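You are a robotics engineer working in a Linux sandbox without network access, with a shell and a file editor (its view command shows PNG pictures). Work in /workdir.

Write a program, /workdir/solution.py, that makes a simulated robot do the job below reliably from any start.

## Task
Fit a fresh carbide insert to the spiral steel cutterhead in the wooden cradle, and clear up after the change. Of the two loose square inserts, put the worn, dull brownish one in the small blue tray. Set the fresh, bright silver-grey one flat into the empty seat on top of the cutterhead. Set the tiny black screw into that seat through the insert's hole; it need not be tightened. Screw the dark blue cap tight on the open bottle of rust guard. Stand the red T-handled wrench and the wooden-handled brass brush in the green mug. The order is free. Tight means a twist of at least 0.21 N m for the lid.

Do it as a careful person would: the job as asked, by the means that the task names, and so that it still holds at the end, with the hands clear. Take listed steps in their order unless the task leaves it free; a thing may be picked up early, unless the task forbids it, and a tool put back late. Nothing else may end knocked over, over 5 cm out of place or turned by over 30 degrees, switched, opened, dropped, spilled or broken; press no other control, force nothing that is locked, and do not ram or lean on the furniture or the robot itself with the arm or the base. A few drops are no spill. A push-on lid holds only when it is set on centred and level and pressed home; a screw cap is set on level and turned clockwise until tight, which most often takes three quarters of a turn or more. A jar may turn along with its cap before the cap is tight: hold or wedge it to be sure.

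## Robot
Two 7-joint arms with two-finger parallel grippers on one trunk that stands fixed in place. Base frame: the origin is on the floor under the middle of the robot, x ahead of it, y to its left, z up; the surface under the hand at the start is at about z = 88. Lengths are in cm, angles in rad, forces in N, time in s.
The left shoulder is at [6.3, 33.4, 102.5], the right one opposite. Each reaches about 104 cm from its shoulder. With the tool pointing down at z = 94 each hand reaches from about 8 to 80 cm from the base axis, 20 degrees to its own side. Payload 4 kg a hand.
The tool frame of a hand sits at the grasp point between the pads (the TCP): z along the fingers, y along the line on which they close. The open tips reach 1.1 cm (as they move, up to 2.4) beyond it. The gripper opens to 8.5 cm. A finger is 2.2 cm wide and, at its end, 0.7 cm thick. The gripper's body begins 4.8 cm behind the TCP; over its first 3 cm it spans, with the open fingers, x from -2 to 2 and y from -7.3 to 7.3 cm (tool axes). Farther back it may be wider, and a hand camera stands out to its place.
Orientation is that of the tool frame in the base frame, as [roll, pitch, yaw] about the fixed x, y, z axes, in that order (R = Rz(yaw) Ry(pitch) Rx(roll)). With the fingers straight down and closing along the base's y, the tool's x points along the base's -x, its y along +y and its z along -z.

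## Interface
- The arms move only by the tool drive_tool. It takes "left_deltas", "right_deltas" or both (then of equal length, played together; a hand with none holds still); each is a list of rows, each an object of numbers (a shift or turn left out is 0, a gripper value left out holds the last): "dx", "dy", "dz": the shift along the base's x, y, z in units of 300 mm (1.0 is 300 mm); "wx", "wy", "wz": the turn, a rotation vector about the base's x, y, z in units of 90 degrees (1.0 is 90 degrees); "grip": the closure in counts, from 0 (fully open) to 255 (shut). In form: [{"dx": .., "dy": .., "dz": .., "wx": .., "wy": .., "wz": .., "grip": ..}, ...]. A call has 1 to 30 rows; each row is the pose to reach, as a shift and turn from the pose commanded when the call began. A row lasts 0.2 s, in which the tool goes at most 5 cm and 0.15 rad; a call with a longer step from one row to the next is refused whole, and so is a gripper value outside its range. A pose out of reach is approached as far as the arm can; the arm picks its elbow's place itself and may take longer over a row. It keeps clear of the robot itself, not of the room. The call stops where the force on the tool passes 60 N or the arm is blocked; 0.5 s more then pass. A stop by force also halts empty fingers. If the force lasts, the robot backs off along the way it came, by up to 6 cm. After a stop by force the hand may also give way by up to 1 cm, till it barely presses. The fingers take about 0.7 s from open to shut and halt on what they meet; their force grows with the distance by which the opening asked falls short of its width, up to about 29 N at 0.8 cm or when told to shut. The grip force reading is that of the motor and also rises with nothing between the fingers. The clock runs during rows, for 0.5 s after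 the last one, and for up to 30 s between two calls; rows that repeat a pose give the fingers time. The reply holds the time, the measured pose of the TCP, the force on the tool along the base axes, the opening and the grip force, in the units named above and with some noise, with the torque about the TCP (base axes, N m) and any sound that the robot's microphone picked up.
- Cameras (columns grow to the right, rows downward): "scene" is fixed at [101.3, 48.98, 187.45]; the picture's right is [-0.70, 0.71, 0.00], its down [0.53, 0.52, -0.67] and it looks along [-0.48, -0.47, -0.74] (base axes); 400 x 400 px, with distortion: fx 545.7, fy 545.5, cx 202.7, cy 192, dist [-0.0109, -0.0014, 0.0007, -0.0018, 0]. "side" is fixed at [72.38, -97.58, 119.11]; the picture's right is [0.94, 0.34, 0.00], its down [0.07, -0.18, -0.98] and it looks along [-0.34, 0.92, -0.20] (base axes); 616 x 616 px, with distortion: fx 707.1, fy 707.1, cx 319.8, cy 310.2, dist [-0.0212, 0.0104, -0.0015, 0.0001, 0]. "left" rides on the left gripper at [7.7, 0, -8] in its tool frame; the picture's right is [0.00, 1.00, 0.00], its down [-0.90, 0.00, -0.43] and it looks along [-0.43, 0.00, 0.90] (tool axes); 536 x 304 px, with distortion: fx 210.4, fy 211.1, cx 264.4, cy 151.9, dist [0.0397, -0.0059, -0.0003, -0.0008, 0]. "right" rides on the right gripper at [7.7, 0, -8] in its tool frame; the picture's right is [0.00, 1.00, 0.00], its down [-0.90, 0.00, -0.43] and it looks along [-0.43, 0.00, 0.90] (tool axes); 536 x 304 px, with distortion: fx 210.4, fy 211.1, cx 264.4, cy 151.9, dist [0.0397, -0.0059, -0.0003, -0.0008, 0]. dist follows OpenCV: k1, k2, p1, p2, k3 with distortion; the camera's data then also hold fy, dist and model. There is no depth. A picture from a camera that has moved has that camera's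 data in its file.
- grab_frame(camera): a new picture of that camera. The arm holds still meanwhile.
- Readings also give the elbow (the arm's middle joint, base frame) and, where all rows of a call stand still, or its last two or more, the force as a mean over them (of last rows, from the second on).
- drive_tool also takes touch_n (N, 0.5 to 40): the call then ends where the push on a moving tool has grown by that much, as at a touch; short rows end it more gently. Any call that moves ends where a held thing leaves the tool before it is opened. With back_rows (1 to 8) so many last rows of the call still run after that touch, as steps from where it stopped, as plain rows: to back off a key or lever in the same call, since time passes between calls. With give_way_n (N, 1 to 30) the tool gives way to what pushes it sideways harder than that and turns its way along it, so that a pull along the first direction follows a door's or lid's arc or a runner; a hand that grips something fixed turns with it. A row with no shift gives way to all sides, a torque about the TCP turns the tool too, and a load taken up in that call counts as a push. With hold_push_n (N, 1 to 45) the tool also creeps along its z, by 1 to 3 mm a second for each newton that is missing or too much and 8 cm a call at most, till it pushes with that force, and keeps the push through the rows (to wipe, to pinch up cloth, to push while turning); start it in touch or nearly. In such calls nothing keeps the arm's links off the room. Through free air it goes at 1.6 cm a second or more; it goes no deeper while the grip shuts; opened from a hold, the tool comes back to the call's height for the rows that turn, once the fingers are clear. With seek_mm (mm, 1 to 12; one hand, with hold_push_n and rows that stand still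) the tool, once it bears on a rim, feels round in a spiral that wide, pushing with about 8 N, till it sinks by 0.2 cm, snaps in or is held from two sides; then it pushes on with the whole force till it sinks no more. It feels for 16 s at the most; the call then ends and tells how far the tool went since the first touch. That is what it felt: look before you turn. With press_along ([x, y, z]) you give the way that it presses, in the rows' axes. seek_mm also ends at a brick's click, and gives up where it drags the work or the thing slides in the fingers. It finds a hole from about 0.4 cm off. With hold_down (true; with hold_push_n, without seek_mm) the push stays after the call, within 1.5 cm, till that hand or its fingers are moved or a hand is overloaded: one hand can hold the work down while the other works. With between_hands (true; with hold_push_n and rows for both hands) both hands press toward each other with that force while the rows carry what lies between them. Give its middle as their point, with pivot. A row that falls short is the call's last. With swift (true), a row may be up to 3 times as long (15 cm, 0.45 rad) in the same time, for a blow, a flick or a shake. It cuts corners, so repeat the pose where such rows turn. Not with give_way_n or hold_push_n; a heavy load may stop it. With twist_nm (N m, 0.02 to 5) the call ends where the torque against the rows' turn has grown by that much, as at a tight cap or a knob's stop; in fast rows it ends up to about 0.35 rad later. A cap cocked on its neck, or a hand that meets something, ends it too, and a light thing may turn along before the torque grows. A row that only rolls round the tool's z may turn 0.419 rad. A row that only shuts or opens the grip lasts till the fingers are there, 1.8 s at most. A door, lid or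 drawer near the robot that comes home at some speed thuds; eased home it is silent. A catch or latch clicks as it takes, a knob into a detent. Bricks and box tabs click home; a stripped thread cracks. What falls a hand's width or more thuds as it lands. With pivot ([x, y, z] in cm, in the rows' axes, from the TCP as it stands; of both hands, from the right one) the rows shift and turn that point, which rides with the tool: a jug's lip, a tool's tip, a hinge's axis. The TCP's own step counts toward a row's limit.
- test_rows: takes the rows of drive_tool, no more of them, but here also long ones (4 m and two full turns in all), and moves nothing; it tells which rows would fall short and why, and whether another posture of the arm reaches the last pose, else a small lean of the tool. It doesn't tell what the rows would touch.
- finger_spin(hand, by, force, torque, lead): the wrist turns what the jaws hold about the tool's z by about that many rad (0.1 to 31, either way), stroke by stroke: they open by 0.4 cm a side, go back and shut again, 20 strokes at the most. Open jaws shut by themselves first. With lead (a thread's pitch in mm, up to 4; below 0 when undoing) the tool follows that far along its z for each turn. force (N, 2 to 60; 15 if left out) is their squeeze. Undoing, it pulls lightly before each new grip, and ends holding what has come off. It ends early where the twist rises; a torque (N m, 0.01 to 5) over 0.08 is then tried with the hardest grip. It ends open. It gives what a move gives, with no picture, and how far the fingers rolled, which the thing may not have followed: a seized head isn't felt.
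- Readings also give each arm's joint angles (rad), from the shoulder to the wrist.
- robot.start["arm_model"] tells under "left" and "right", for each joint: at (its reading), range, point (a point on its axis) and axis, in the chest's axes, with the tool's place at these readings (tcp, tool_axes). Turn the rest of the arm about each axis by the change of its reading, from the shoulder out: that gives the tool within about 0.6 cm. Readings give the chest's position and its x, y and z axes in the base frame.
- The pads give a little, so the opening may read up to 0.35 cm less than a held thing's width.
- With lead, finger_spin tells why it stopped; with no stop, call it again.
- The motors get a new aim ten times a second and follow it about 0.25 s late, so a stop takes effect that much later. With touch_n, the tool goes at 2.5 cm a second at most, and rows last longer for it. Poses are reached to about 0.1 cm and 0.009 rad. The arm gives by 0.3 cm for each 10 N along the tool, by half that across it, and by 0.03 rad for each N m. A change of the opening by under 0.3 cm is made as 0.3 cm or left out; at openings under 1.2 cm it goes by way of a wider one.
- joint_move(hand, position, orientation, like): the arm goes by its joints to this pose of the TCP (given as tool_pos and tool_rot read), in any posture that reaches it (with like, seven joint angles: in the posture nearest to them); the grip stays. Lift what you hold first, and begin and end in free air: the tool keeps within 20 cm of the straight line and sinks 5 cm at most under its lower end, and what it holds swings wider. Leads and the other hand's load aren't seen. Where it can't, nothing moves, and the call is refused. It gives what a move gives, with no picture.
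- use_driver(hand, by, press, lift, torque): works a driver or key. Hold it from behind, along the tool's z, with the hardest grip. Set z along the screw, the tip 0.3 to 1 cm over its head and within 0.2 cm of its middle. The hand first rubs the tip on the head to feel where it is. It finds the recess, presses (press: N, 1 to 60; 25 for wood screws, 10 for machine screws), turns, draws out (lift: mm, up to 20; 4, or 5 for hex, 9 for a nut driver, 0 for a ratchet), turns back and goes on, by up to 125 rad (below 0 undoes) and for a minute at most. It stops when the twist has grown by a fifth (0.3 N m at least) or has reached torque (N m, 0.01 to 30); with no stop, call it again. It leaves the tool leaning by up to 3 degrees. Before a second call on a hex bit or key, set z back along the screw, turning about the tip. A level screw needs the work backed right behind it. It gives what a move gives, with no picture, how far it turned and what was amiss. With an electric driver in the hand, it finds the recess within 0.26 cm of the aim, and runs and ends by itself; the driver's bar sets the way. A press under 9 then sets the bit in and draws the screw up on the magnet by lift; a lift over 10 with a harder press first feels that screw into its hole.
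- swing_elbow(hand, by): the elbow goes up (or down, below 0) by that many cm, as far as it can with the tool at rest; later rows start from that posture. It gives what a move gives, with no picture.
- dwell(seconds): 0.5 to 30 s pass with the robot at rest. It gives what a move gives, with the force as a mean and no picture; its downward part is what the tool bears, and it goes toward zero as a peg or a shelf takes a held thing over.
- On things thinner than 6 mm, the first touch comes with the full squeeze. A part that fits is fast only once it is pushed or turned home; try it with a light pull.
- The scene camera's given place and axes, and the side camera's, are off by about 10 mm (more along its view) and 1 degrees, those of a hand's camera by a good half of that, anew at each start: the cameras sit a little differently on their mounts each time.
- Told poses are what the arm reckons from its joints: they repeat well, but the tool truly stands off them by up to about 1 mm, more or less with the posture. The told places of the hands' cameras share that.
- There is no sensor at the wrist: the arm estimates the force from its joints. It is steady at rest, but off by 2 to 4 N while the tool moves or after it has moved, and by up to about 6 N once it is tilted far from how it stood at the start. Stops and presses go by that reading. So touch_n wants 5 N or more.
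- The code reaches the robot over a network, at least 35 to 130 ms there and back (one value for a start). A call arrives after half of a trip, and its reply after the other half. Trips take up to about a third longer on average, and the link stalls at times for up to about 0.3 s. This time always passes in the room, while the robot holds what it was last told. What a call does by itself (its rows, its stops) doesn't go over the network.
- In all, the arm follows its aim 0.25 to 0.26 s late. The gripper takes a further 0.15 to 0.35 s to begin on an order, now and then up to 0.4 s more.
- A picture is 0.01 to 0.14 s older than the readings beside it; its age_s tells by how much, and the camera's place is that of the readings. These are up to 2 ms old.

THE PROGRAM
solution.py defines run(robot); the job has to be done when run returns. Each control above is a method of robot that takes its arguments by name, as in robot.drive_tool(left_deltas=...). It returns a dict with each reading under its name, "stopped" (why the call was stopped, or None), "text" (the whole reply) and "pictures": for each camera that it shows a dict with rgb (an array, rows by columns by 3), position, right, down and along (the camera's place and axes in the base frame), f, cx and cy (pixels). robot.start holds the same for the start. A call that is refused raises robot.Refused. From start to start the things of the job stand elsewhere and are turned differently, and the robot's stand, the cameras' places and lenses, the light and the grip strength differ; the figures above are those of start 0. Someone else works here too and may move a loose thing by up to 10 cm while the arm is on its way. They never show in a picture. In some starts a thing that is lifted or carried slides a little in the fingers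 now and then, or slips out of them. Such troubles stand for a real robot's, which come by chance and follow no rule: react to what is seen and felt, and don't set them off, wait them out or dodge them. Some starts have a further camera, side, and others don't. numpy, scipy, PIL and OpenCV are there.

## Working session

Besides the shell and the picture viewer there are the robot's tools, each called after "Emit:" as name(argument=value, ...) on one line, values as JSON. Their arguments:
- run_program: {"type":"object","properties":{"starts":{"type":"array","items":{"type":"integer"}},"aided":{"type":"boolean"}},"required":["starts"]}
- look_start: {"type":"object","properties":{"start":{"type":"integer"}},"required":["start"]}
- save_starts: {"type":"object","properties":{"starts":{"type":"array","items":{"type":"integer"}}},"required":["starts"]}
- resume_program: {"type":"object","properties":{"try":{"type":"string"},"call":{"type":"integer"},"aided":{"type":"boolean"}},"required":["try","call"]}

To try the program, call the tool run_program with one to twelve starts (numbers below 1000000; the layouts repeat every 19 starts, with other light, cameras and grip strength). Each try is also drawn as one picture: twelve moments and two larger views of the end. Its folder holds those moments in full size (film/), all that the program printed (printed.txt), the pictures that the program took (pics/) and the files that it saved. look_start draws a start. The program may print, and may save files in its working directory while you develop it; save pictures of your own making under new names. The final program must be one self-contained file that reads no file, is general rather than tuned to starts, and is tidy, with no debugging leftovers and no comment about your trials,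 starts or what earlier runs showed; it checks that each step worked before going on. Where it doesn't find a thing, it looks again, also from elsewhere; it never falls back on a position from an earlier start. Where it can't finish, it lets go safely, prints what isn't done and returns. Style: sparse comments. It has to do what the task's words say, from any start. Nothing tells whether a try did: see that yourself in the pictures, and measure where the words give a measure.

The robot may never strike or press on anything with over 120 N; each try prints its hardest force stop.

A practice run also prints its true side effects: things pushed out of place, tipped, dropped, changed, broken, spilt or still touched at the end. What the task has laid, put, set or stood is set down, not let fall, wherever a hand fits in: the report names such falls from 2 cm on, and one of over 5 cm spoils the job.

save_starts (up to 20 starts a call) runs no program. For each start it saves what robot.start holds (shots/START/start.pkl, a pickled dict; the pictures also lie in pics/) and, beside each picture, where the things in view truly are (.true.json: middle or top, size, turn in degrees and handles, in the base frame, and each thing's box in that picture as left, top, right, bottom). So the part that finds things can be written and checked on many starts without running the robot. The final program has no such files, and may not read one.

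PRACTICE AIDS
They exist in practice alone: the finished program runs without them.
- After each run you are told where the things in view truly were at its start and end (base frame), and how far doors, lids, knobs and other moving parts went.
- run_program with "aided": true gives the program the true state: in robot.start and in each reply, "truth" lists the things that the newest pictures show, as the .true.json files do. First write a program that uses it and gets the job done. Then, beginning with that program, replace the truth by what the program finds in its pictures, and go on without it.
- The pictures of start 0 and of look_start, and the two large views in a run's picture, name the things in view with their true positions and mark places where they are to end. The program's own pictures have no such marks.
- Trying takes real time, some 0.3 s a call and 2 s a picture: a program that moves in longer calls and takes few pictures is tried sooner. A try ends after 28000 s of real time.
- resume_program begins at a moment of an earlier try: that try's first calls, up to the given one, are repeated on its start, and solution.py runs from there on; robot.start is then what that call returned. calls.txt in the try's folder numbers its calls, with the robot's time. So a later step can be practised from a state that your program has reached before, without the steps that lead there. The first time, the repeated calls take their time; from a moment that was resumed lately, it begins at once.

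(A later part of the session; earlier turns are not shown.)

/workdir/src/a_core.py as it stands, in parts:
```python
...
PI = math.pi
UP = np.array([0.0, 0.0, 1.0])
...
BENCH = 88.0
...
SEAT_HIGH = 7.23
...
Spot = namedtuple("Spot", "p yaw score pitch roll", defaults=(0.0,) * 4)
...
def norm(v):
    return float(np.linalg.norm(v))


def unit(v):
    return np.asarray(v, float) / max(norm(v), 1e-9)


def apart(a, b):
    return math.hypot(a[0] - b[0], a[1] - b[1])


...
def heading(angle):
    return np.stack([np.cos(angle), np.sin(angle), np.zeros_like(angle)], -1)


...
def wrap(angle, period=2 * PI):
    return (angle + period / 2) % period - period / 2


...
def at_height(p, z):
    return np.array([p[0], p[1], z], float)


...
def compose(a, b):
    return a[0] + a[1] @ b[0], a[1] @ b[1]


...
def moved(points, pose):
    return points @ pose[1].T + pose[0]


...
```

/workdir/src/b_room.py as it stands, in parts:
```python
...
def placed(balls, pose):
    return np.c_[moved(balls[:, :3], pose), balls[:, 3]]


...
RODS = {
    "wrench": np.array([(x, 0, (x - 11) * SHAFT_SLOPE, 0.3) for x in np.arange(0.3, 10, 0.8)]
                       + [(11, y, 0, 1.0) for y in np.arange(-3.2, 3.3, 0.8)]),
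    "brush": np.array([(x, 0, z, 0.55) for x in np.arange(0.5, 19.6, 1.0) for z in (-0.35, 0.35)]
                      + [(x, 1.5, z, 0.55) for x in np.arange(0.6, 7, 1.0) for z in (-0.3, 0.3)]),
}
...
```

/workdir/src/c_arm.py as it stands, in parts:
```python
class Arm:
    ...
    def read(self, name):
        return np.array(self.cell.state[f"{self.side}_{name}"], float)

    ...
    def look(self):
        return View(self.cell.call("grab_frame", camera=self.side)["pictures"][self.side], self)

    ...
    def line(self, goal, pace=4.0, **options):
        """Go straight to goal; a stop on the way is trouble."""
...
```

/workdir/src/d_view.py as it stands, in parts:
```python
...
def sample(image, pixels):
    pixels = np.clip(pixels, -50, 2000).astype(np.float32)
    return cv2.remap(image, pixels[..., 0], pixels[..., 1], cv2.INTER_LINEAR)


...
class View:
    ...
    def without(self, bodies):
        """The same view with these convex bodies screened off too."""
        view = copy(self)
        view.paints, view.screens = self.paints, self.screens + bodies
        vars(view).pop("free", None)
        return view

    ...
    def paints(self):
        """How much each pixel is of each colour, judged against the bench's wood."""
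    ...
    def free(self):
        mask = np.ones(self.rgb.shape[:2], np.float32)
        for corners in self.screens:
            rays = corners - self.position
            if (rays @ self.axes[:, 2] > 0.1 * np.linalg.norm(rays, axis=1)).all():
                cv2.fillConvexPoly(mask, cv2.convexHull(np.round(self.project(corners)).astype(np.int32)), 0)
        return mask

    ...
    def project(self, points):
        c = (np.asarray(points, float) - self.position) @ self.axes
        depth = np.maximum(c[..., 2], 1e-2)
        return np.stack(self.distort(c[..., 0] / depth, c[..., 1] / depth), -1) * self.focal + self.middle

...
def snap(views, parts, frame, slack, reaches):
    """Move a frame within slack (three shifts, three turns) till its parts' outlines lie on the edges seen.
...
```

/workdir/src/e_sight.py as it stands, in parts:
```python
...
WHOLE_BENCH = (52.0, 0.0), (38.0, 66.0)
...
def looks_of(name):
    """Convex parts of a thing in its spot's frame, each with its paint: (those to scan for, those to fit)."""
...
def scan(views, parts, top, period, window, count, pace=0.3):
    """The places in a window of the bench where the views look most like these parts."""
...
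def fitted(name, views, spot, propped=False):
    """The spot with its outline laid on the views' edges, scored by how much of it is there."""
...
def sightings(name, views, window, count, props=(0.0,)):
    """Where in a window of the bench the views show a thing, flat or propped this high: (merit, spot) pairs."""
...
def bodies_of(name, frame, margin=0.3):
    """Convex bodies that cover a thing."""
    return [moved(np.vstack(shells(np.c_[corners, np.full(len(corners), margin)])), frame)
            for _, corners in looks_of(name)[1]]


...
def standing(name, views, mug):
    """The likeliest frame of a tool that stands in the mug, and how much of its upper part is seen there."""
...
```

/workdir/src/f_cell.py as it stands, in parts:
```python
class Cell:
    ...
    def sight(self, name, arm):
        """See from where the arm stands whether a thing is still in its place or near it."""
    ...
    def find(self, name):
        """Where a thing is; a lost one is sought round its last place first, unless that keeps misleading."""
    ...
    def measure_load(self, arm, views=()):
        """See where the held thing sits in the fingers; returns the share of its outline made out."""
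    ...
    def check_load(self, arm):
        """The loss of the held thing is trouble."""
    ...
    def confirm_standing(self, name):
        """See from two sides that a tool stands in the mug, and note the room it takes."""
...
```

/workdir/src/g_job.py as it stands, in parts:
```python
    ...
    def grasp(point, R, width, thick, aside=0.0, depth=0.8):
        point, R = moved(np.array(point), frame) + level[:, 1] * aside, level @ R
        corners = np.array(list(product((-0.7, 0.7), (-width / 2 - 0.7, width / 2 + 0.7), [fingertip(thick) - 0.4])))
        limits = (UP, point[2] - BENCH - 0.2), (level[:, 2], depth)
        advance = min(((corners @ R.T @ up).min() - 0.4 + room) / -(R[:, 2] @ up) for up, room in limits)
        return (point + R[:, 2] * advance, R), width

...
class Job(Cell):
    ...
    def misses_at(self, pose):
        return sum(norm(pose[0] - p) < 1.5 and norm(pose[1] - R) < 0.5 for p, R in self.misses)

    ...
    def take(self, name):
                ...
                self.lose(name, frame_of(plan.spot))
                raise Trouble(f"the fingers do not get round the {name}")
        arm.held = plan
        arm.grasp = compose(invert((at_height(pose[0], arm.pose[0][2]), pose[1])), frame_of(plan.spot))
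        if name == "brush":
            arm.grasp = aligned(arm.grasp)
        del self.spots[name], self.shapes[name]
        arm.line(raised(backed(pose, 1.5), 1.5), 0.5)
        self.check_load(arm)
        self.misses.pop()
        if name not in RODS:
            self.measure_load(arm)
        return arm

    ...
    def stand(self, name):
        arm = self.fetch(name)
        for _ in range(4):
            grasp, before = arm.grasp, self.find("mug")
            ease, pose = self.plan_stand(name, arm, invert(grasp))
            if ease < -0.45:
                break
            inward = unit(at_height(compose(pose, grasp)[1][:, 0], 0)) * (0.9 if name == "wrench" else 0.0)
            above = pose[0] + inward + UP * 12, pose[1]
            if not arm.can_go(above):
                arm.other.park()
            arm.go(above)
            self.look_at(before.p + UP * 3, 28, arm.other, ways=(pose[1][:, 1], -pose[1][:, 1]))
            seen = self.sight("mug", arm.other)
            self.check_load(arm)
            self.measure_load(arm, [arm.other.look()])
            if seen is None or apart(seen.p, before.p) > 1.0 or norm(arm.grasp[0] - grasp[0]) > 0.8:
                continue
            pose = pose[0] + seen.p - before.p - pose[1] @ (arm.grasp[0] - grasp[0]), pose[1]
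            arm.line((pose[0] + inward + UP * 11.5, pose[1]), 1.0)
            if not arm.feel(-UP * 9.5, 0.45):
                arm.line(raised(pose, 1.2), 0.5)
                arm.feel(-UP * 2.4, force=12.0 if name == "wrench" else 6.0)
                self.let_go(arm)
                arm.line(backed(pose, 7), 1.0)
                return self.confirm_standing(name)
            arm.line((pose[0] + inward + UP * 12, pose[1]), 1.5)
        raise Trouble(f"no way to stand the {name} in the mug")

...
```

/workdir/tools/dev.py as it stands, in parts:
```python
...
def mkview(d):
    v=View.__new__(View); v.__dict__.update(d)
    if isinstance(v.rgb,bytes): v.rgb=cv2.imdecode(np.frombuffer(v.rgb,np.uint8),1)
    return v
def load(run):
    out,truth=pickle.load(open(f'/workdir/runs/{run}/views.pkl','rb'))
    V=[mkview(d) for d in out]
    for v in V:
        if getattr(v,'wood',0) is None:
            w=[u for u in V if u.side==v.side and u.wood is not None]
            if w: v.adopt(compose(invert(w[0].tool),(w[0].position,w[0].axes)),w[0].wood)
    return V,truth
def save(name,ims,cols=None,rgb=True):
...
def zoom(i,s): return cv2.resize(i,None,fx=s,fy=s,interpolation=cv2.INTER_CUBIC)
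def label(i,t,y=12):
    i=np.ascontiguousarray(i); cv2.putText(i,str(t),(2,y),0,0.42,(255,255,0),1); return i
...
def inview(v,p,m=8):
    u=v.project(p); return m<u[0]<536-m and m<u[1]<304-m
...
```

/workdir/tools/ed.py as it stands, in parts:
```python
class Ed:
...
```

```bash
cd /workdir/tools; cat > /tmp/st.py <<'E'
exec(open('/workdir/tools/dev.py').read())
out=[]
for d in sorted(glob.glob('/workdir/runs/05[6-9]_*')+glob.glob('/workdir/runs/060_*')):
    run=os.path.basename(d)
    try: raw,T=pickle.load(open(d+'/views.pkl','rb'))
    except Exception as e: continue
    w=[x for x in raw if x['tag'].startswith('confirm_standing') and x['cur']=='wrench']
    if not w: continue
    last=w[-1]; w=[x for x in w if x['index']>last['index']-4 and x['n']>last['n']-12]
    nxt=[x for x in raw if x['cur']=='brush' and x['held']=='brush' and x['calls'][0] in('sight','stand')]
    out.append((run,w,nxt[:2],last['truth']['star wrench']))
pickle.dump(out,open('/tmp/stand.pkl','wb')); print(len(out))
E
python /tmp/st.py
cat > /tmp/t.py <<'E'
exec(open('/workdir/tools/dev.py').read())
D=pickle.load(open('/tmp/stand.pkl','rb'))
for run,w,nxt,tr in D:
    vs=[mkview(x) for x in w]; mug=Spot(*vs[-1].spots['mug'])
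    fr,sh=standing('wrench',vs,mug)
    c=moved(np.array([6,0,-0.05]),fr)
    f2,s2=snap(vs,[(p,c_-[11,0,0]) for p,c_ in looks_of('wrench')[1]],(moved(np.array([11,0,0]),fr),fr[1]),(1,1,1,0.2,0.1,0.1),(12,8,5,3,2))
    c2=moved(np.array([-5,0,-0.05]),f2)
    print(run,len(vs),'%.2f'%sh,'err',np.round(c-tr['centre'],1),'tilt %.0f'%math.degrees(math.asin(fr[1][2,0])),tr['tilt'],'| %.2f'%s2,np.round(c2-tr['centre'],1),'%.0f'%math.degrees(math.asin(f2[1][2,0])))
E
python /tmp/t.py
```

```text
60
056_start70 2 0.99 err [ 0.   0.  -0.2] tilt 60 58 | 0.66 [-0.3 -0.8 -0.4] 68
056_start71 2 1.00 err [0.3 0.5 0. ] tilt 65 58 | 0.78 [-0.1  0.1  0. ] 59
056_start72 2 1.00 err [-0.  -0.1 -0.2] tilt 60 58 | 0.65 [-0.1  0.  -0.1] 58
056_start73 2 1.00 err [ 0.  -0.1 -0.2] tilt 60 58 | 0.70 [-0.1 -0.  -0. ] 59
056_start74 2 0.99 err [-0.5  0.1 -0.3] tilt 59 58 | 0.71 [-0.2 -0.1 -0.1] 59
056_start75 2 0.98 err [-0.4  0.2 -0.3] tilt 59 58 | 0.66 [-0.  -0.1 -0. ] 59
056_start76 2 1.00 err [ 0.3  0.1 -0.4] tilt 57 58 | 0.71 [ 0.1  0.  -0. ] 60
056_start77 2 0.99 err [ 0.3 -0.7 -0.2] tilt 65 54 | 0.80 [ 0.4 -0.8 -0.7] 67
056_start78 2 0.96 err [ 0.8 -0.5 -0.2] tilt 60 58 | 0.64 [0.2 0.3 0.4] 52
056_start79 2 1.00 err [ 0.2 -0.2 -0.3] tilt 59 58 | 0.83 [-0.  -0.2  0. ] 55
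056_start80 2 1.00 err [ 0.6  0.  -0.1] tilt 62 58 | 0.84 [-0.   0.2  0.1] 55
056_start81 2 1.00 err [-0.1  0.7  0.1] tilt 66 58 | 0.87 [ 0.1  0.3 -0.1] 62
057_start82 2 1.00 err [-0.2  0.6  0. ] tilt 65 58 | 0.67 [-0.2  0.8 -0.3] 68
057_start83 2 1.00 err [ 0.2 -0.2 -0.4] tilt 57 58 | 0.81 [ 0. -0.  0.] 58
057_start84 2 0.99 err [-0.3 -0.3 -0.2] tilt 61 58 | 0.76 [-0.1  0.1 -0.1] 60
057_start85 2 1.00 err [-0.   0.3 -0.2] tilt 60 58 | 0.75 [ 0.2  0.1 -0.1] 60
057_start86 2 1.00 err [ 0.1  0.5 -1. ] tilt 54 49 | 0.87 [ 0.2  0.2 -0.3] 52
057_start87 2 1.00 err [-0.3  0.2 -0.2] tilt 61 58 | 0.66 [ 0.1 -0.2  0.2] 54
057_start88 2 1.00 err [-0.2  0.6  0. ] tilt 65 58 | 0.74 [-0.2  0.5 -0.2] 65
057_start89 2 0.79 err [ 0.3  0.2 -0.6] tilt 53 58 | 0.65 [ 0.  -0.1  0. ] 56
057_start90 2 1.00 err [ 0.1  0.3 -0.2] tilt 61 58 | 0.73 [ 0.3  0.  -0.1] 61
057_start91 2 0.88 err [-0.   0.6 -0.6] tilt 53 58 | 0.66 [ 0.   0.1 -0. ] 58
057_start92 2 0.71 err [ 0.3  0.2 -0.6] tilt 53 58 | 0.67 [ 0.1 -0.2  0.2] 54
057_start97 2 0.99 err [-0.3  0.3 -0.2] tilt 61 58 | 0.71 [ 0.1  0.2 -0.1] 60
058_start100 2 1.00 err [-0.2  0.3 -0.2] tilt 61 58 | 0.79 [-0.1  0.2 -0.2] 60
058_start101 2 1.00 err [-0.4  0.8 -0.3] tilt 62 52 | 0.73 [-0.2  0.5 -0.1] 60
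058_start102 2 1.00 err [-0.7 -0.5  0. ] tilt 65 58 | 0.84 [-0.3  0.1  0. ] 59
058_start103 2 1.00 err [-0.4 -0.2 -0.2] tilt 61 58 | 0.79 [ 0.2 -0.   0.1] 55
058_start104 2 1.00 err [ 0.3  0.2 -0.4] tilt 56 58 | 0.69 [ 0.   0.2 -0.1] 57
058_start105 2 1.00 err [ 0.5  0.2 -0.7] tilt 56 52 | 0.83 [ 0.1  0.2 -0.2] 55
058_start106 2 1.00 err [-0.3  0.2 -0.2] tilt 61 58 | 0.61 [ 0.  -0.3  0.2] 53
058_start107 2 1.00 err [-0.1  0.1 -0.2] tilt 60 58 | 0.70 [-0.3  0.6 -0.3] 66
058_start108 2 0.65 err [-0.4  1.7 -0.7] tilt 57 51 | 0.64 [-0.   0.2 -0.1] 51
058_start109 2 1.00 err [ 0.4  0.1 -0.4] tilt 57 58 | 0.79 [ 0.2 -0.  -0.2] 59
058_start98 2 1.00 err [-0.2  0.9  0.1] tilt 66 58 | 0.90 [-0.1  0.4 -0.2] 62
058_start99 2 1.00 err [ 0.3 -0.7  0. ] tilt 65 58 | 0.87 [ 0.3 -0.6 -0.4] 66
059_start101 2 1.00 err [-0.2  0.5  0. ] tilt 65 58 | 0.68 [-0.3  0.8 -0.3] 69
059_start104 2 1.00 err [ 0.4  0.1 -0.4] tilt 56 58 | 0.70 [ 0.1  0.2 -0.1] 57
059_start106 2 1.00 err [-0.2  0.2 -0.2] tilt 61 58 | 0.66 [-0.2  0.7 -0.3] 66
059_start110 2 0.76 err [-0.8  0.2 -0.3] tilt 59 58 | 0.73 [-0.1  0.1 -0.1] 59
059_start111 2 0.77 err [-0.2  1.2 -0.5] tilt 55 58 | 0.63 [-0. -0.  0.] 54
059_start112 2 1.00 err [ 0.1  0.  -0.2] tilt 60 58 | 0.69 [-0.2 -0.7 -0.3] 66
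059_start113 2 0.77 err [-0.5  0.3 -0.5] tilt 55 58 | 0.67 [-0.1 -0.2  0. ] 56
059_start114 2 0.99 err [-0.1 -0.2 -0.2] tilt 60 58 | 0.74 [-0.2 -0.  -0. ] 58
059_start115 2 1.00 err [-0.1 -0.1 -0.3] tilt 60 54 | 0.83 [ 0.  -0.1 -0.1] 56
059_start116 2 0.93 err [-0.4  0.5 -0.5] tilt 55 58 | 0.74 [ 0.  0. -0.] 58
059_start117 2 1.00 err [-0.4  1.   0.1] tilt 66 58 | 0.91 [-0.1  0.2  0.1] 60
059_start118 2 1.00 err [ 0.  -0.1 -0.3] tilt 59 58 | 0.83 [ 0.2 -0.3 -0.4] 62
060_start119 2 1.00 err [ 0.4 -0.1 -0.3] tilt 59 58 | 0.91 [ 0.1  0.2 -0.2] 61
060_start120 2 0.99 err [-0.6  0.1 -0.1] tilt 62 58 | 0.69 [-0.2  0.8 -0.4] 69
060_start121 2 1.00 err [-0.4 -0.1 -0.3] tilt 59 58 | 0.74 [ 0.3 -0.2 -0.2] 57
060_start122 2 0.94 err [-0.3 -0.1 -0.4] tilt 57 58 | 0.74 [ 0.1 -0.3  0.1] 54
060_start123 2 1.00 err [ 0.   0.1 -0.2] tilt 60 58 | 0.71 [ 0.1  0.  -0.1] 60
060_start124 2 1.00 err [-0.   0.8  0.1] tilt 67 58 | 0.82 [ 0.1  0.4 -0.3] 64
060_start125 2 1.00 err [-0.5 -0.7 -0.2] tilt 65 53 | 0.77 [-0.5 -1.4 -0.9] 72
060_start126 2 1.00 err [-0.   0.1 -0.2] tilt 60 58 | 0.75 [ 0.1  0.  -0. ] 58
060_start127 2 0.67 err [-0.1  1.4 -0.5] tilt 55 58 | 0.60 [ 0.   0.3 -0.1] 55
060_start128 2 1.00 err [ 0.1  0.2 -0.2] tilt 60 58 | 0.76 [ 0.6 -0.1 -0.2] 69
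060_start129 2 0.94 err [-0.5  0.6 -0.6] tilt 57 53 | 0.84 [-0.1  0.1 -0.1] 54
060_start130 2 0.79 err [ 0.3  0.8 -0.6] tilt 53 58 | 0.66 [ 0.   0.3 -0.2] 58
```

```bash
cd /workdir/tools; cat > /tmp/t.py <<'E'
exec(open('/workdir/tools/dev.py').read())
D=pickle.load(open('/tmp/stand.pkl','rb'))
def true_pts(tr,fr):
    c=np.array(tr['centre']); t=math.radians(tr['tilt']); y=math.radians(tr['yaw'])+PI/2
    axs=[heading(y+k)*math.cos(t)+UP*math.sin(t) for k in (0,PI)]
    a=max(axs,key=lambda a:a@fr[1][:,0]); return c+5*a,c-5*a
res={}
for run,w,nxt,tr in D:
    vs=[mkview(x) for x in w]; mug=Spot(*vs[-1].spots['mug'])
    fr,sh=standing('wrench',vs,mug)
    H,F=true_pts(tr,fr)
    def ev(f):
        h=moved(np.array([11,0,0]),f); ft=moved(np.array([1,0,-0.6]),f); side=unit(np.cross(UP,H-F))
        return norm((h-H)[:2]),abs((ft-F)@side),abs((ft-F)@np.cross(side,UP))
    res.setdefault('coarse',[]).append(ev(fr))
    for nm,sl in dict(a=(1,1,1,0.2,0.1,0.1),b=(1,1,1,0.2,0.03,0.1),c=(1,1,1,0.2,0.05,0.05),d=(0.5,0.5,0.5,0.1,0.03,0.05)).items():
        f2,s2=snap(vs,[(p,c_-[11,0,0]) for p,c_ in looks_of('wrench')[1]],(moved(np.array([11,0,0]),fr),fr[1]),sl,(12,8,5,3,2))
        res.setdefault(nm,[]).append(ev(compose(f2,(np.array([-11.,0,0]),np.eye(3)))))
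for k,v in res.items():
    v=np.array(v); print(k,'median',np.median(v,0),'p90',np.percentile(v,90,axis=0),'max',v.max(0))
E
python /tmp/t.py
```

```text
coarse median [0.294 0.301 0.852] p90 [0.915 0.732 1.917] max [1.669 1.542 2.96 ]
a median [0.102 0.078 0.714] p90 [0.225 0.219 2.02 ] max [0.528 0.604 3.466]
b median [0.104 0.075 0.893] p90 [0.226 0.283 1.709] max [0.587 0.537 2.186]
c median [0.103 0.089 0.824] p90 [0.224 0.227 1.605] max [0.733 0.407 2.193]
d median [0.106 0.092 0.896] p90 [0.257 0.262 1.709] max [0.864 0.349 2.176]
```

```bash
cd /workdir; cp -r src src_v7; cd tools; cat > /tmp/e.py <<'E'
from ed import Ed
R=Ed('e_sight.py')
R('''    at = merit.argmax()
    return (feet[at], frames[at]), merit[at]
''','''    at, top = merit.argmax(), np.array([11.0, 0, 0])
    parts = [(paint, corners - top) for paint, corners in looks_of(name)[1]]
    frame, _ = snap(views, parts, (feet[at] + frames[at] @ top, frames[at]), (1, 1, 1, 0.2, 0.04, 0.1), (12, 8, 5, 3, 2))
    return compose(frame, (-top, np.eye(3))), merit[at]
''')
R=Ed('g_job.py')
R('''            options.append((ease - 1.5 * max(0.0, 0.7 - room) - turning, pose))
''','''            options.append((ease - 1.5 * max(0.0, 0.7 - room) - turning - 0.4 * self.misses_at(pose), pose))
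''')
R('''                return self.confirm_standing(name)
            arm.line(''','''                return self.confirm_standing(name)
            self.misses.append(pose)
            arm.line(''')
E
PYTHONPATH=. python /tmp/e.py; awk 'length>120{print FILENAME": "$0}' ../src/[a-w]_*.py; cat ../src/z_res.py ../src/z_p.py ../src/z_model.py; cat ../src/a_core.py | head -60
```

```text
../src/e_sight.py:     frame, _ = snap(views, parts, (feet[at] + frames[at] @ top, frames[at]), (1, 1, 1, 0.2, 0.04, 0.1), (12, 8, 5, 3, 2))
def work(self):
    for arm in self.arms: arm.reset()
    self.explore()
    steps = {"cap": self.close_bottle, "worn": self.discard_worn, "fresh": self.seat_insert, "screw": self.seat_screw,
                 **{name: partial(self.stand, name) for name in RODS}}
    for n in ('wrench','brush'):
        if n in STOOD:
            self.spots.pop(n,None); self.confirm_standing(n)
    [self.lost[k].append(p) for k,p in LAST.items()]
    left=[n for n in STEPS if not self.attempt(n,steps[n])]
    for arm in self.arms: arm.park()
    return left
Job.work=work
_run2=run
def run(robot):
    robot.start['arm_model']=MODEL
    robot.start['pictures']={s:robot.grab_frame(camera=s)['pictures'][s] for s in('left','right')}
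    _run2(robot)
STEPS=['brush'];STOOD=['wrench'];LAST={'brush':np.array([61.,12,95])}
MODEL={'left': {'at': [0.58032, 0.4866, -0.13945, 0.87668, 0.06388, 1.78128, 2.44835], 'range': [[-3.05433, 3.05433], [-2.19911, 2.19911], [-3.05433, 3.05433], [0.03491, 2.53073], [-3.05433, 3.05433], [-2.04204, 2.04204], [-3.05433, 3.05433]], 'point': [[6.0, 33.0, -12.84], [6.29, 33.45, 0.0], [14.87, 28.59, 18.6], [22.69, 22.71, 37.23], [38.0, 9.25, 41.64], [45.97, 2.65, 43.86], [45.94, 2.6, 27.11]], 'axis': [[0.0, 0.0, -1.0], [0.5483, 0.8363, 0.0], [0.3911, -0.2564, 0.8839], [0.6457, 0.7608, -0.065], [0.7542, -0.6223, 0.2095], [0.6369, 0.771, -0.0027], [-0.0013, -0.0024, -1.0]], 'slides': [False, False, False, False, False, False, False], 'tcp': [45.92, 2.56, 12.91], 'tool_axes': [[-1.0, -0.0028, 0.0013], [-0.0028, 1.0, -0.0024], [-0.0013, -0.0024, -1.0]]}, 'right': {'at': [1.8319, -0.40125, 1.1671, 1.5769, 0.37228, 1.72037, 2.50298], 'range': [[-3.05433, 3.05433], [-2.19911, 2.19911], [-3.05433, 3.05433], [0.03491, 2.53073], [-3.05433, 3.05433], [-2.04204, 2.04204], [-3.05433, 3.05433]], 'point': [[6.0, -33.0, -12.84], [6.52, -32.86, 0.0], [9.26, -40.64, 19.37], [11.0, -48.12, 38.96], [27.17, -35.38, 42.27], [35.58, -29.13, 43.84], [35.56, -29.14, 27.09]], 'axis': [[0.0, 0.0, 1.0], [-0.9661, -0.2582, 0.0], [-0.1009, 0.3774, -0.9205], [-0.5981, 0.7164, 0.3592], [-0.7944, -0.5891, -0.1479], [-0.5955, 0.8033, -0.0005], [0.0006, 0.0011, 1.0]], 'slides': [False, False, False, False, False, False, False], 'tcp': [35.55, -29.15, 12.89], 'tool_axes': [[-1.0, 0.0006, 0.0006], [0.0006, 1.0, -0.0011], [-0.0006, -0.0011, -1.0]]}}
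"""Fit the insert and its screw, cap the bottle and put the tools away. Lengths in cm, angles in rad."""
import math
from collections import defaultdict, namedtuple
from contextlib import suppress
from copy import copy
from functools import cached_property, partial
from itertools import product

import cv2
import numpy as np
from scipy.ndimage import distance_transform_edt, gaussian_filter1d, map_coordinates
from scipy.spatial.transform import Rotation

PI = math.pi
UP = np.array([0.0, 0.0, 1.0])
DOWN = np.diag([1.0, -1.0, -1.0])
WIDE = 8.53
BENCH = 88.0
CLUTTER = BENCH + 4.2

INSERT_SIDE, INSERT_THICK = 1.5, 0.25
SCREW_WIDE, SCREW_TALL, SHANK = 1.0, 0.77, 0.44
SEAT_HIGH = 7.23
CAP_WIDE, CAP_TALL = 3.0, 1.6
BOTTLE_WIDE, BOTTLE_TALL = 5.8, 16.3
MUG_WIDE, MUG_TALL, MUG_FLOOR = 7.8, 9.5, 0.7
TRAY_HALF, TRAY_TALL = (4.25, 3.0), 1.6

Spot = namedtuple("Spot", "p yaw score pitch roll", defaults=(0.0,) * 4)


class Trouble(Exception):
    """A step did not work out."""


def best(options):
    return max(options, key=lambda option: option[0])


def ranked(options):
    return sorted(options, key=lambda option: -option[0])


def norm(v):
    return float(np.linalg.norm(v))


def unit(v):
    return np.asarray(v, float) / max(norm(v), 1e-9)


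def apart(a, b):
    return math.hypot(a[0] - b[0], a[1] - b[1])


def turn(vector):
    return cv2.Rodrigues(np.asarray(vector, float))[0]


def turn_vector(matrix):
```

```bash
cd /workdir/tools; cat > /tmp/e.py <<'E'
from ed import Ed
R=Ed('e_sight.py')
R('''    parts = [(paint, corners - top) for paint, corners in looks_of(name)[1]]
    frame, _ = snap(views, parts, (feet[at] + frames[at] @ top, frames[at]), (1, 1, 1, 0.2, 0.04, 0.1), (12, 8, 5, 3, 2))
''','''    parts, frame = [(paint, corners - top) for paint, corners in looks_of(name)[1]], (feet[at], frames[at])
    frame, _ = snap(views, parts, (moved(top, frame), frame[1]), (1, 1, 1, 0.2, 0.04, 0.1), (12, 8, 5, 3, 2))
''')
E
PYTHONPATH=. python /tmp/e.py; grep -n "step wrench" -A60 ../runs/060_start125/log.txt | cut -c1-170 | tail -48; head -16 ../runs/060_start128/log.txt | cut -c1-150
cat > /tmp/t.py <<'E'
exec(open('/workdir/tools/dev.py').read())
V,T=load('060_start125')
ims=[]
for i in (61,67):
    v=V[i]; k=Spot(*v.spots['mug'])
    s=fitted('mug',[v],k); print(i,s)
    im=v.rgb*(0.5+0.5*v.free[...,None]); ims.append(label(im.astype(np.uint8),i))
V,T=load('060_start128')
k=Spot(*V[30].spots['seat'])
print(k, fitted('seat',V[:12],k))
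print(sightings('seat',V[:12],WHOLE_BENCH,12))
print([ (np.round(s.p,1),round(s.yaw,2),round(s.score,3),round(fitted('seat',V[:12],s._replace(yaw=wrap(s.yaw,PI))).score,2)) for s in scan(V[:12],looks_of('seat')[0],BENCH+SEAT_HIGH,PI,WHOLE_BENCH,6)])
save('a',[zoom(i,1.5) for i in ims],1)
E
python /tmp/t.py
```

```text
99:== step wrench #177 t 383.5
100-  sight wrench v47 score 0.97 at [ 82.5 -10.7  89. ] ypr [-163.    0.    0.] err [ 0.04 -0.14  0.02] -0 tilt 1 z [87.8, 90.0]
101-  sight wrench v48 score 0.97 at [ 82.5 -10.7  89. ] ypr [-163.    0.    0.] err [ 0.03 -0.15  0.02] -0 tilt 1 z [87.8, 90.0]
102-  plan wrench right 1.02 True [ 74.  -13.3  90.7] yaw 17 lean 32 cpu 0.56
103-  feel False right #184 t 397.1 [ 74.01 -13.28  90.73] F [ 0.1  0.7 -0.4] open 1.96 0.0
104-   # 187 drive_tool 401.4 ['stopped in row 7 (right hand): the held thing left the tool; the commanded pose is now the measured one']
105-  TROUBLE in take the wrench slipped out
106-  reset right [-0.17  0.21  0.05  1.   -0.01  1.94  0.02]
107-  locate wrench 3 score 0.98 at [ 82.3 -11.5  89. ] ypr [-166.    0.    0.] err [ 0.03 -0.17  0.02] -0 tilt 1 z [87.8, 90.0] cpu 0.51
108:== step wrench #197 t 420.4
109-  sight wrench v52 score 0.95 at [ 82.3 -11.4  89. ] ypr [-167.    0.    0.] err [0.12 0.01 0.02] -1 tilt 1 z [87.8, 90.0]
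110-  sight wrench v53 score 0.94 at [ 82.4 -11.3  89. ] ypr [-166.    0.    0.] err [0.16 0.07 0.02] -0 tilt 1 z [87.8, 90.0]
111-  plan wrench left 1.02 True [ 73.5 -13.2  90.8] yaw -163 lean 40 cpu 0.55
112-  feel False left #205 t 439.9 [ 73.46 -13.22  90.87] F [0.1 0.8 1. ] open 1.96 0.1
113-  took left #208 t 444.4 [ 72.58 -13.3   93.55] F [ 0.3  0.6 -2.7] open 0.56 26.5
114-  sight mug v54 score 0.78 at [32.3 33.6] yaw -108 err [ 0.08 -0.16] 2
115-  load wrench v56 share 0.88 [-5.78 -0.02  7.36] pitch -39.14 err [-0.06 -0.06  0.07] tilt 60 open 0.56 26.0
116-  feel False left #215 t 463.5 [32.31 32.61 99.73] F [ 0.1  1.5 -0.4] open 0.56 26.8
117-   # 217 drive_tool 469.6 ['stopped in row 19 (left hand): touch']
118-  feel True left #217 t 469.6 [32.72 33.4  97.8 ] F [-0.7  0.8  0.2] open 0.56 26.6
119-  standing wrench 1.0 foot [ 1.53  1.29 -8.6 ] lean 25.25
120-   result wrench {'centre': [33.0, 33.3, 94.5], 'yaw': -30.0, 'tilt': 53, 'foot_top_z': [89.0, 99.9]}
121-== step brush #221 t 473.4
122-  sight brush v59 score 0.88 at [55.9  6.9 88.9] ypr [ 93.   0. 180.] err [ 0.09 -0.02  0.  ] -0 tilt 90 z [88.0, 89.8]
123-  sight brush v60 score 0.90 at [55.9  7.1 88.9] ypr [  93.    0. -180.] err [0.07 0.23 0.  ] -0 tilt 90 z [88.0, 89.8]
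124-  plan brush left 0.33 True [55.7 20.2 91. ] yaw -83 lean 39 cpu 2.14
125-  feel False left #228 t 489.6 [55.78 20.25 90.98] F [0.6 2.2 1. ] open 2.29 0.0
126-  took left #231 t 494.0 [55.96 21.09 93.71] F [-0.5  0.6 -2. ] open 1.21 28.6
127-  locate mug 1 NONE true {'centre': [31.6, 32.0, 92.7], 'yaw': -109.0, 'tilt': 0, 'foot_top_z': [88.0, 97.5]} cpu 0.04
128-  sight mug v61 NONE true {'centre': [31.6, 32.0, 92.7], 'yaw': -109.0, 'tilt': 0, 'foot_top_z': [88.0, 97.5]}
129-  load brush v63 share 0.75 [ 9.32 -0.    9.31] pitch -35.62 err [-0.31 -0.08 -0.06] tilt 91 open 1.21 29.7
130-  locate mug 2 NONE true {'centre': [31.6, 32.0, 92.7], 'yaw': -109.0, 'tilt': 0, 'foot_top_z': [88.0, 97.5]} cpu 0.1
131-  raised elbow right 7.12 -> 0.55 [ 0.26  0.74 -0.31  1.23 -0.87  1.4   1.82]
132-  locate mug 3 score 0.84 at [32.3 33.6] yaw 252 err [ 0.07 -0.13] 1 cpu 0.14
133-  locate mug 1 NONE true {'centre': [31.6, 32.0, 92.7], 'yaw': -109.0, 'tilt': 0, 'foot_top_z': [88.0, 97.5]} cpu 0.04
134-  sight mug v67 NONE true {'centre': [31.6, 32.0, 92.7], 'yaw': -109.0, 'tilt': 0, 'foot_top_z': [88.0, 97.5]}
135-  load brush v69 share 0.67 [ 9.31 -0.    9.44] pitch -35.55 err [-0.32 -0.01  0.03] tilt 90 open 1.21 28.9
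136-  locate mug 2 NONE true {'centre': [31.6, 32.0, 92.7], 'yaw': -109.0, 'tilt': 0, 'foot_top_z': [88.0, 97.5]} cpu 0.1
137-  locate mug 3 score 0.83 at [32.3 33.7] yaw 252 err [ 0.07 -0.11] 1 cpu 0.16
138-  locate mug 1 score 0.70 at [32.4 33.8] yaw 0 err [0.21 0.02] 109 cpu 0.05
139-  sight mug v73 score 0.70 at [32.4 33.8] yaw 0 err [0.21 0.02] 109
140-  load brush v75 share 0.68 [ 9.27 -0.    9.45] pitch -35.43 err [-0.38 -0.01  0.13] tilt 90 open 1.21 29.2
141-  feel False left #262 t 543.8 [ 30.88  37.13 103.92] F [-0.2  1.3  1.8] open 1.21 28.7
142-   # 264 drive_tool 548.7 ['stopped in row 15 (left hand): touch']
143-  feel True left #264 t 548.7 [ 30.86  37.17 102.02] F [0.1 1.2 2.1] open 1.21 29.0
144-  standing brush 1.0 foot [ 0.14 -0.79 -8.6 ] lean 7.3
145-   result brush {'centre': [31.2, 34.9, 98.7], 'yaw': 44.0, 'tilt': 90, 'foot_top_z': [88.7, 108.7]}
146-end # 271 t 564.5 cpu 42.37 views 78
  reset right [-0.16  0.21  0.06  1.   -0.01  1.94  0.01]
  reset left [-0.15  0.2   0.07  1.   -0.02  1.94  0.02]
  calibrated left 1.0 wood [5.21 0.37 0.02]
  calibrated right 1.0 wood [5.25 0.36 0.02]
  locate cap 12 score 0.97 at [ 29.9 -24.8] yaw 0 err [-0.08  0.24] 0 cpu 1.48
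  locate bottle 12 score 0.91 at [ 36.3 -48.6] yaw 0 err [-0.02  0.18] 0 cpu 2.32
  locate tray 12 score 0.73 at [ 50.3 -13.6] yaw 11 err [-0.17  0.29] 0 cpu 1.06
  locate mug 12 score 0.95 at [36.8 25.6] yaw 192 err [-0.08  0.01] 4 cpu 1.91
  locate seat 12 NONE true {'yaw': -108.0} cpu 4.06
  locate wrench 12 score 0.91 at [ 68.3 -17.7  89. ] ypr [-68.   0.   0.] err [-0.13  0.37  0.02] 0 tilt 1 z [87.8, 90.0] cpu 2.33
  locate brush 12 score 0.76 at [60.8 -3.2 88.9] ypr [  93.    0. -180.] err [-0.05 -0.03  0.  ] -0 tilt 90 z [88.0, 89.8] cpu 8.27
  locate worn 12 score 0.70 at [33.8 -7.8] yaw 86 err [-0.02  0.06] 1 cpu 2.02
  locate fresh 12 score 0.91 at [ 34.9 -37.2] yaw 44 err [-0.09  0.26] 1 cpu 1.99
  locate screw 12 score 0.91 at [31.6 -8.7] yaw 0 err [-0.18  0.2 ] 0 cpu 1.9
  locate seat 12 score 0.85 at [52.8  7.1] yaw -18 err [-0.11  0.09] -0 cpu 3.76
== step cap #64 t 140.0
61 Spot(p=array([32.326, 33.676, 97.5  ]), yaw=np.float64(-1.8849555921538759), score=0.6149425287356322, pitch=np.float64(0.0), roll=np.float64(0.0))
67 Spot(p=array([32.347, 33.72 , 97.5  ]), yaw=np.float64(-1.8849555921538759), score=0.6857142857142857, pitch=np.float64(0.0), roll=np.float64(0.0))
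Spot(p=array([52.831,  7.087, 95.23 ]), yaw=np.float64(-0.3215448725975661), score=0.8483870967741935, pitch=np.float64(0.0), roll=np.float64(0.0)) Spot(p=array([52.868,  7.071, 95.23 ]), yaw=np.float64(-0.31510642830588287), score=0.745928338762215, pitch=np.float64(0.0), roll=np.float64(0.0))
[]
[(array([25. , 32. , 95.2]), np.float64(0.0), 0.208, 0.57), (array([25. , 34.1, 95.2]), np.float64(0.0), 0.19, 0.48), (array([25. , 27.8, 95.2]), np.float64(0.0), 0.188, 0.48), (array([25. , 25.7, 95.2]), np.float64(0.0), 0.184, 0.46), (array([25. , 29.6, 95.2]), np.float64(0.0), 0.177, 0.56), (array([25. , 22.1, 95.2]), np.float64(0.0), 0.175, 0.66)]
```

View /workdir/view/a.png

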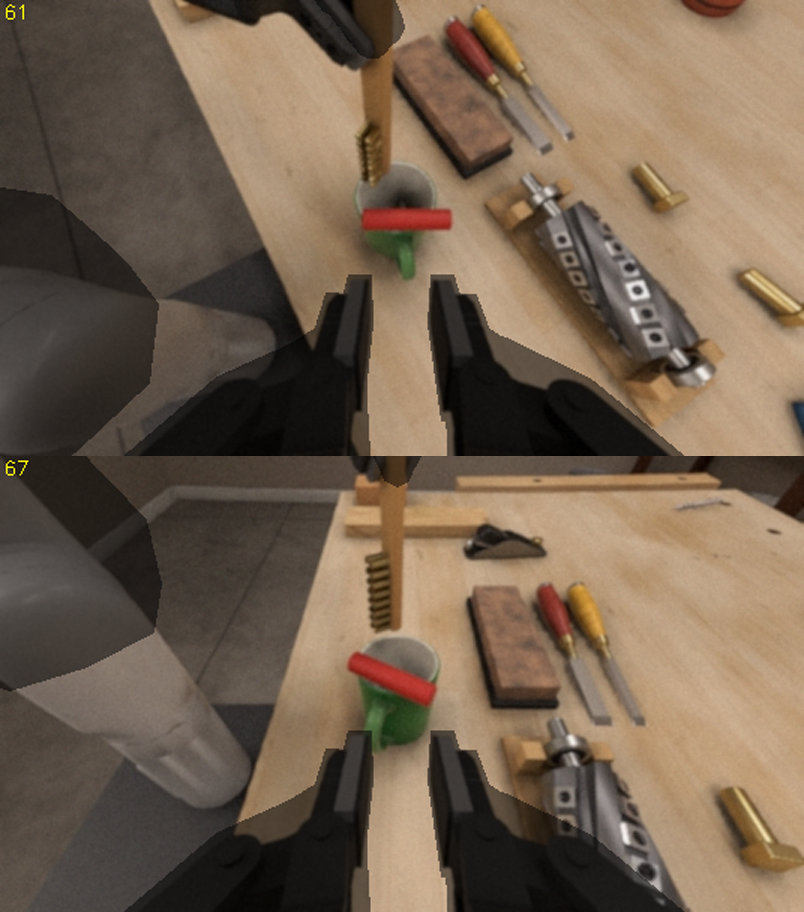

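```bash
cd /workdir/tools; cat > /tmp/t.py <<'E'
exec(open('/workdir/tools/dev.py').read())
rng=np.random.default_rng(0)
tr_,fa=[],[]
for d in sorted(glob.glob('/workdir/runs/05[6-9]_*')+glob.glob('/workdir/runs/060_*')):
    raw,T=pickle.load(open(d+'/views.pkl','rb'))
    for x in raw:
        if x['calls'][0]=='sight' and x['tag']=='sight mug' and 'mug' in x['spots']:
            v=mkview(x); k=Spot(*v.spots['mug']); t=x['truth']['mug']
            p=at_height(np.array(t['centre'])-heading(math.radians(t['yaw']))*1.87,97.5)
            if x['cur']=='brush':
                w=x['truth']['star wrench']; a=math.radians(w['tilt']); y=math.radians(w['yaw'])+PI/2
                best_=None
                for kk in (0,PI):
                    ax=heading(y+kk)*math.cos(a)+UP*math.sin(a); R=np.array([ax,unit(np.cross(UP,ax)),np.cross(ax,unit(np.cross(UP,ax)))]).T
                    fr=(np.array(w['centre'])-6*ax,R); red=sample(v.paints['red'],v.project(placed(RODS['wrench'],fr)[None,-9:,:3])).mean()
                    if best_ is None or red>best_[0]: best_=red,fr
                v=v.without(bodies_of('wrench',best_[1],0.4))
            s=fitted('mug',[v],k._replace(p=p+[0.2,0.1,0])); tr_.append((s.score,apart(s.p,p),os.path.basename(d),x['index']))
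            for r in (1.5,2,2.5,3,4,5,6,8):
                q=p+heading(rng.uniform(0,7))*r; s=fitted('mug',[v],k._replace(p=q))
                if apart(s.p,q)<1.2 and apart(s.p,p)>0.6: fa.append((s.score,apart(s.p,p),os.path.basename(d),x['index']))
print(len(tr_),[(round(a,2),round(b,2),c,e) for a,b,c,e in sorted(tr_)[:10]])
print(len(fa),[(round(a,2),round(b,2),c,e) for a,b,c,e in sorted(fa)[::-1][:14]])
E
python /tmp/t.py; cd ..; grep -h "locate seat 12" runs/05[6-9]_*/log.txt runs/060_*/log.txt | awk '{print $5}' | sort | tr '\n' ' '; echo; grep -h "sight seat" runs/05[6-9]_*/log.txt runs/060_*/log.txt | awk '{print $5}' | sort | head -20| tr '\n' ' '
```

```text
155 [(0.53, 0.93, '058_start101', 58), (0.58, 0.61, '058_start101', 50), (0.63, 0.15, '060_start125', 61), (0.64, 0.23, '058_start101', 47), (0.64, 0.35, '058_start101', 55), (0.69, 0.24, '060_start125', 73), (0.71, 0.13, '056_start78', 57), (0.71, 0.25, '060_start125', 67), (0.73, 0.16, '058_start106', 53), (0.73, 0.14, '059_start106', 86)]
455 [(0.66, 0.99, '058_start101', 47), (0.65, 3.53, '056_start75', 53), (0.65, 3.37, '056_start76', 65), (0.61, 1.29, '058_start101', 58), (0.61, 2.7, '059_start113', 53), (0.6, 3.66, '060_start130', 61), (0.6, 3.82, '056_start70', 56), (0.6, 1.36, '058_start101', 58), (0.59, 5.58, '058_start101', 50), (0.58, 4.96, '058_start101', 47), (0.58, 3.73, '059_start104', 56), (0.57, 1.94, '058_start101', 50), (0.56, 3.76, '056_start73', 56), (0.56, 4.13, '058_start101', 58)]
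0.83 0.85 0.86 0.88 0.90 0.91 0.94 0.94 0.94 0.95 0.95 0.95 0.95 0.95 0.95 0.95 0.96 0.96 0.96 0.96 0.96 0.96 0.96 0.96 0.96 0.96 0.97 0.97 0.97 0.97 0.97 0.97 0.97 0.97 0.97 0.97 0.97 0.97 0.97 0.97 0.97 0.98 0.98 0.98 0.98 0.98 0.98 0.98 0.98 0.98 0.98 0.99 0.99 0.99 0.99 0.99 0.99 0.99 0.99 1.00 true true true true true 
0.92 0.93 0.93 0.93 0.94 0.94 0.94 0.95 0.95 0.95 0.95 0.95 0.95 0.95 0.95 0.95 0.95 0.95 0.95 0.95 
```

```bash
cd /workdir/tools; cat > /tmp/e.py <<'E'
from ed import Ed
R=Ed('g_job.py')
R('''            seen = self.sight("mug", arm.other)
            self.check_load(arm)
            self.measure_load(arm, [arm.other.look()])
            if seen is None or apart(seen.p, before.p) > 1.0 or norm(arm.grasp[0] - grasp[0]) > 0.8:
''','''            self.check_load(arm)
            self.measure_load(arm, [arm.other.look()])
            seen = self.sight("mug", arm.other) or self.find("mug")
            if apart(seen.p, before.p) > 1.0 or norm(arm.grasp[0] - grasp[0]) > 0.8:
''')
E
PYTHONPATH=. python /tmp/e.py; cd ..; grep  "locate seat" runs/05[6-9]_*/log.txt runs/060_*/log.txt | grep -E "NONE|score 0.[678]" | cut -c1-130; grep -c "locate .* 12 NONE" runs/05[6-9]_*/log.txt runs/060_*/log.txt | grep -v ":0"; grep -h "locate .* 12 NONE" runs/05[6-9]_*/log.txt runs/060_*/log.txt | cut -c1-100
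```

```text
runs/058_start104/log.txt:  locate seat 12 NONE true {'yaw': -108.0} cpu 3.85
runs/058_start104/log.txt:  locate seat 12 NONE true {'yaw': -108.0} cpu 3.03
runs/058_start104/log.txt:  locate seat 12 NONE true {'yaw': -108.0} cpu 3.29
runs/058_start104/log.txt:  locate seat 12 NONE true {'yaw': -108.0} cpu 2.98
runs/058_start104/log.txt:  locate seat 12 score 0.88 at [52.9  7.1] yaw -18 err [-0.05  0.1 ] 0 cpu 3.26
runs/059_start104/log.txt:  locate seat 12 score 0.83 at [52.9  7. ] yaw -18 err [-0.03  0.05] -0 cpu 4.26
runs/060_start127/log.txt:  locate seat 12 score 0.86 at [53.  7.] yaw -18 err [0.01 0.01] 0 cpu 4.04
runs/060_start128/log.txt:  locate seat 12 NONE true {'yaw': -108.0} cpu 4.06
runs/060_start128/log.txt:  locate seat 12 score 0.85 at [52.8  7.1] yaw -18 err [-0.11  0.09] -0 cpu 3.76
runs/058_start104/log.txt:4
runs/060_start128/log.txt:1
  locate seat 12 NONE true {'yaw': -108.0} cpu 3.85
  locate seat 12 NONE true {'yaw': -108.0} cpu 3.03
  locate seat 12 NONE true {'yaw': -108.0} cpu 3.29
  locate seat 12 NONE true {'yaw': -108.0} cpu 2.98
  locate seat 12 NONE true {'yaw': -108.0} cpu 4.06
```

```bash
cd /workdir/tools; cat > /tmp/t.py <<'E'
exec(open('/workdir/tools/dev.py').read())
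for run in ['060_start128','060_start127','059_start104','058_start104','060_start130','060_start122','057_start88']:
    V,T=load(run); vs=V[:12]
    k=[Spot(*v.spots['seat']) for v in V if 'seat' in v.spots][-1]
    out=[]
    for i,s in enumerate(scan(vs,looks_of('seat')[0],BENCH+SEAT_HIGH,PI,WHOLE_BENCH,14)):
        f=fitted('seat',vs,s._replace(yaw=wrap(s.yaw,PI)))
        out.append(f"{'*' if apart(f.p,k.p)<0.6 else ''}({s.p[0]:.0f},{s.p[1]:.0f}) {s.score:.2f}/{f.score:.2f}")
    print(run,' '.join(out))
    print('   per view',[round(fitted('seat',[v],k).score,2) for v in vs if inview(v,k.p)])
E
python /tmp/t.py
```

```text
060_start128 (25,32) 0.21/0.57 (25,34) 0.19/0.48 (25,28) 0.19/0.48 (25,26) 0.18/0.46 (25,30) 0.18/0.56 (25,22) 0.18/0.66 (25,18) 0.17/0.64 (25,24) 0.17/0.48 (25,20) 0.17/0.61 (25,16) 0.17/0.60 (25,41) 0.16/0.54 (25,14) 0.16/0.56 (25,-26) 0.16/0.41 (25,-9) 0.16/0.48
   per view [1.0, 0.92, 1.0, 0.95, 1.0]
060_start127 *(53,7) 0.33/0.86 (25,20) 0.28/0.65 (25,19) 0.27/0.70 (25,22) 0.26/0.68 (25,35) 0.25/0.76 (25,27) 0.25/0.72 (25,40) 0.25/0.65 (25,31) 0.25/0.72 (25,37) 0.25/0.60 (25,42) 0.25/0.58 (25,24) 0.25/0.60 (25,29) 0.25/0.67 (25,33) 0.24/0.70 (25,17) 0.24/0.74
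   per view [1.0, 0.97, 1.0, 0.84, 0.97]
059_start104 *(53,7) 0.17/0.83 (46,36) 0.16/0.51 (55,11) 0.15/0.52 (25,15) 0.15/0.61 (25,11) 0.15/0.46 (46,42) 0.15/0.46 (25,-10) 0.14/0.40 (55,8) 0.14/0.53 (25,17) 0.14/0.62 (25,9) 0.14/0.46 (46,38) 0.14/0.48 (25,41) 0.14/0.43 (25,13) 0.14/0.61 (25,1) 0.14/0.42
   per view [1.0, 0.92, 1.0, 0.97, 0.95]
058_start104 *(53,7) 0.17/0.83 (46,36) 0.15/0.52 (46,42) 0.15/0.49 (55,11) 0.15/0.54 (25,42) 0.14/0.44 (25,-10) 0.14/0.41 (46,38) 0.14/0.49 (25,-8) 0.14/0.41 (25,15) 0.14/0.60 (46,40) 0.14/0.47 (25,11) 0.14/0.41 (25,33) 0.14/0.44 (25,-2) 0.14/0.58 (25,1) 0.14/0.44
   per view [1.0, 0.92, 1.0, 0.97, 0.98]
060_start130 *(53,7) 0.32/0.95 (52,5) 0.18/0.65 (55,11) 0.18/0.53 (25,16) 0.16/0.56 (46,43) 0.16/0.46 (25,-10) 0.16/0.40 (25,-28) 0.16/0.51 (25,-26) 0.15/0.50 (25,13) 0.15/0.56 (25,-8) 0.15/0.40 (25,-23) 0.15/0.47 (25,-4) 0.15/0.49 (25,20) 0.15/0.55 (25,-19) 0.15/0.43
   per view [1.0, 0.97, 1.0, 0.97, 1.0]
060_start122 *(48,7) 0.37/0.98 (47,5) 0.19/0.66 (42,37) 0.16/0.43 (42,43) 0.15/0.43 (42,40) 0.15/0.46 (42,35) 0.14/0.42 (50,13) 0.14/0.52 (48,11) 0.14/0.53 (48,4) 0.13/0.49 (42,33) 0.13/0.40 (47,2) 0.12/0.45 (49,9) 0.12/0.71 (42,63) 0.12/0.33 (47,9) 0.12/0.59
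   per view [1.0, 1.0, 1.0, 0.97, 1.0]
057_start88 *(53,12) 0.36/0.98 (25,-24) 0.20/0.63 (25,-16) 0.20/0.47 (25,-14) 0.20/0.48 (25,-12) 0.20/0.50 (25,-19) 0.20/0.57 (25,17) 0.20/0.61 (25,-22) 0.19/0.62 (25,-8) 0.19/0.55 (25,15) 0.19/0.60 (25,-26) 0.19/0.62 (25,-9) 0.19/0.58 (25,29) 0.19/0.44 (25,31) 0.19/0.43
   per view [0.91, 1.0, 0.95, 0.0, 0.98, 1.0]
```

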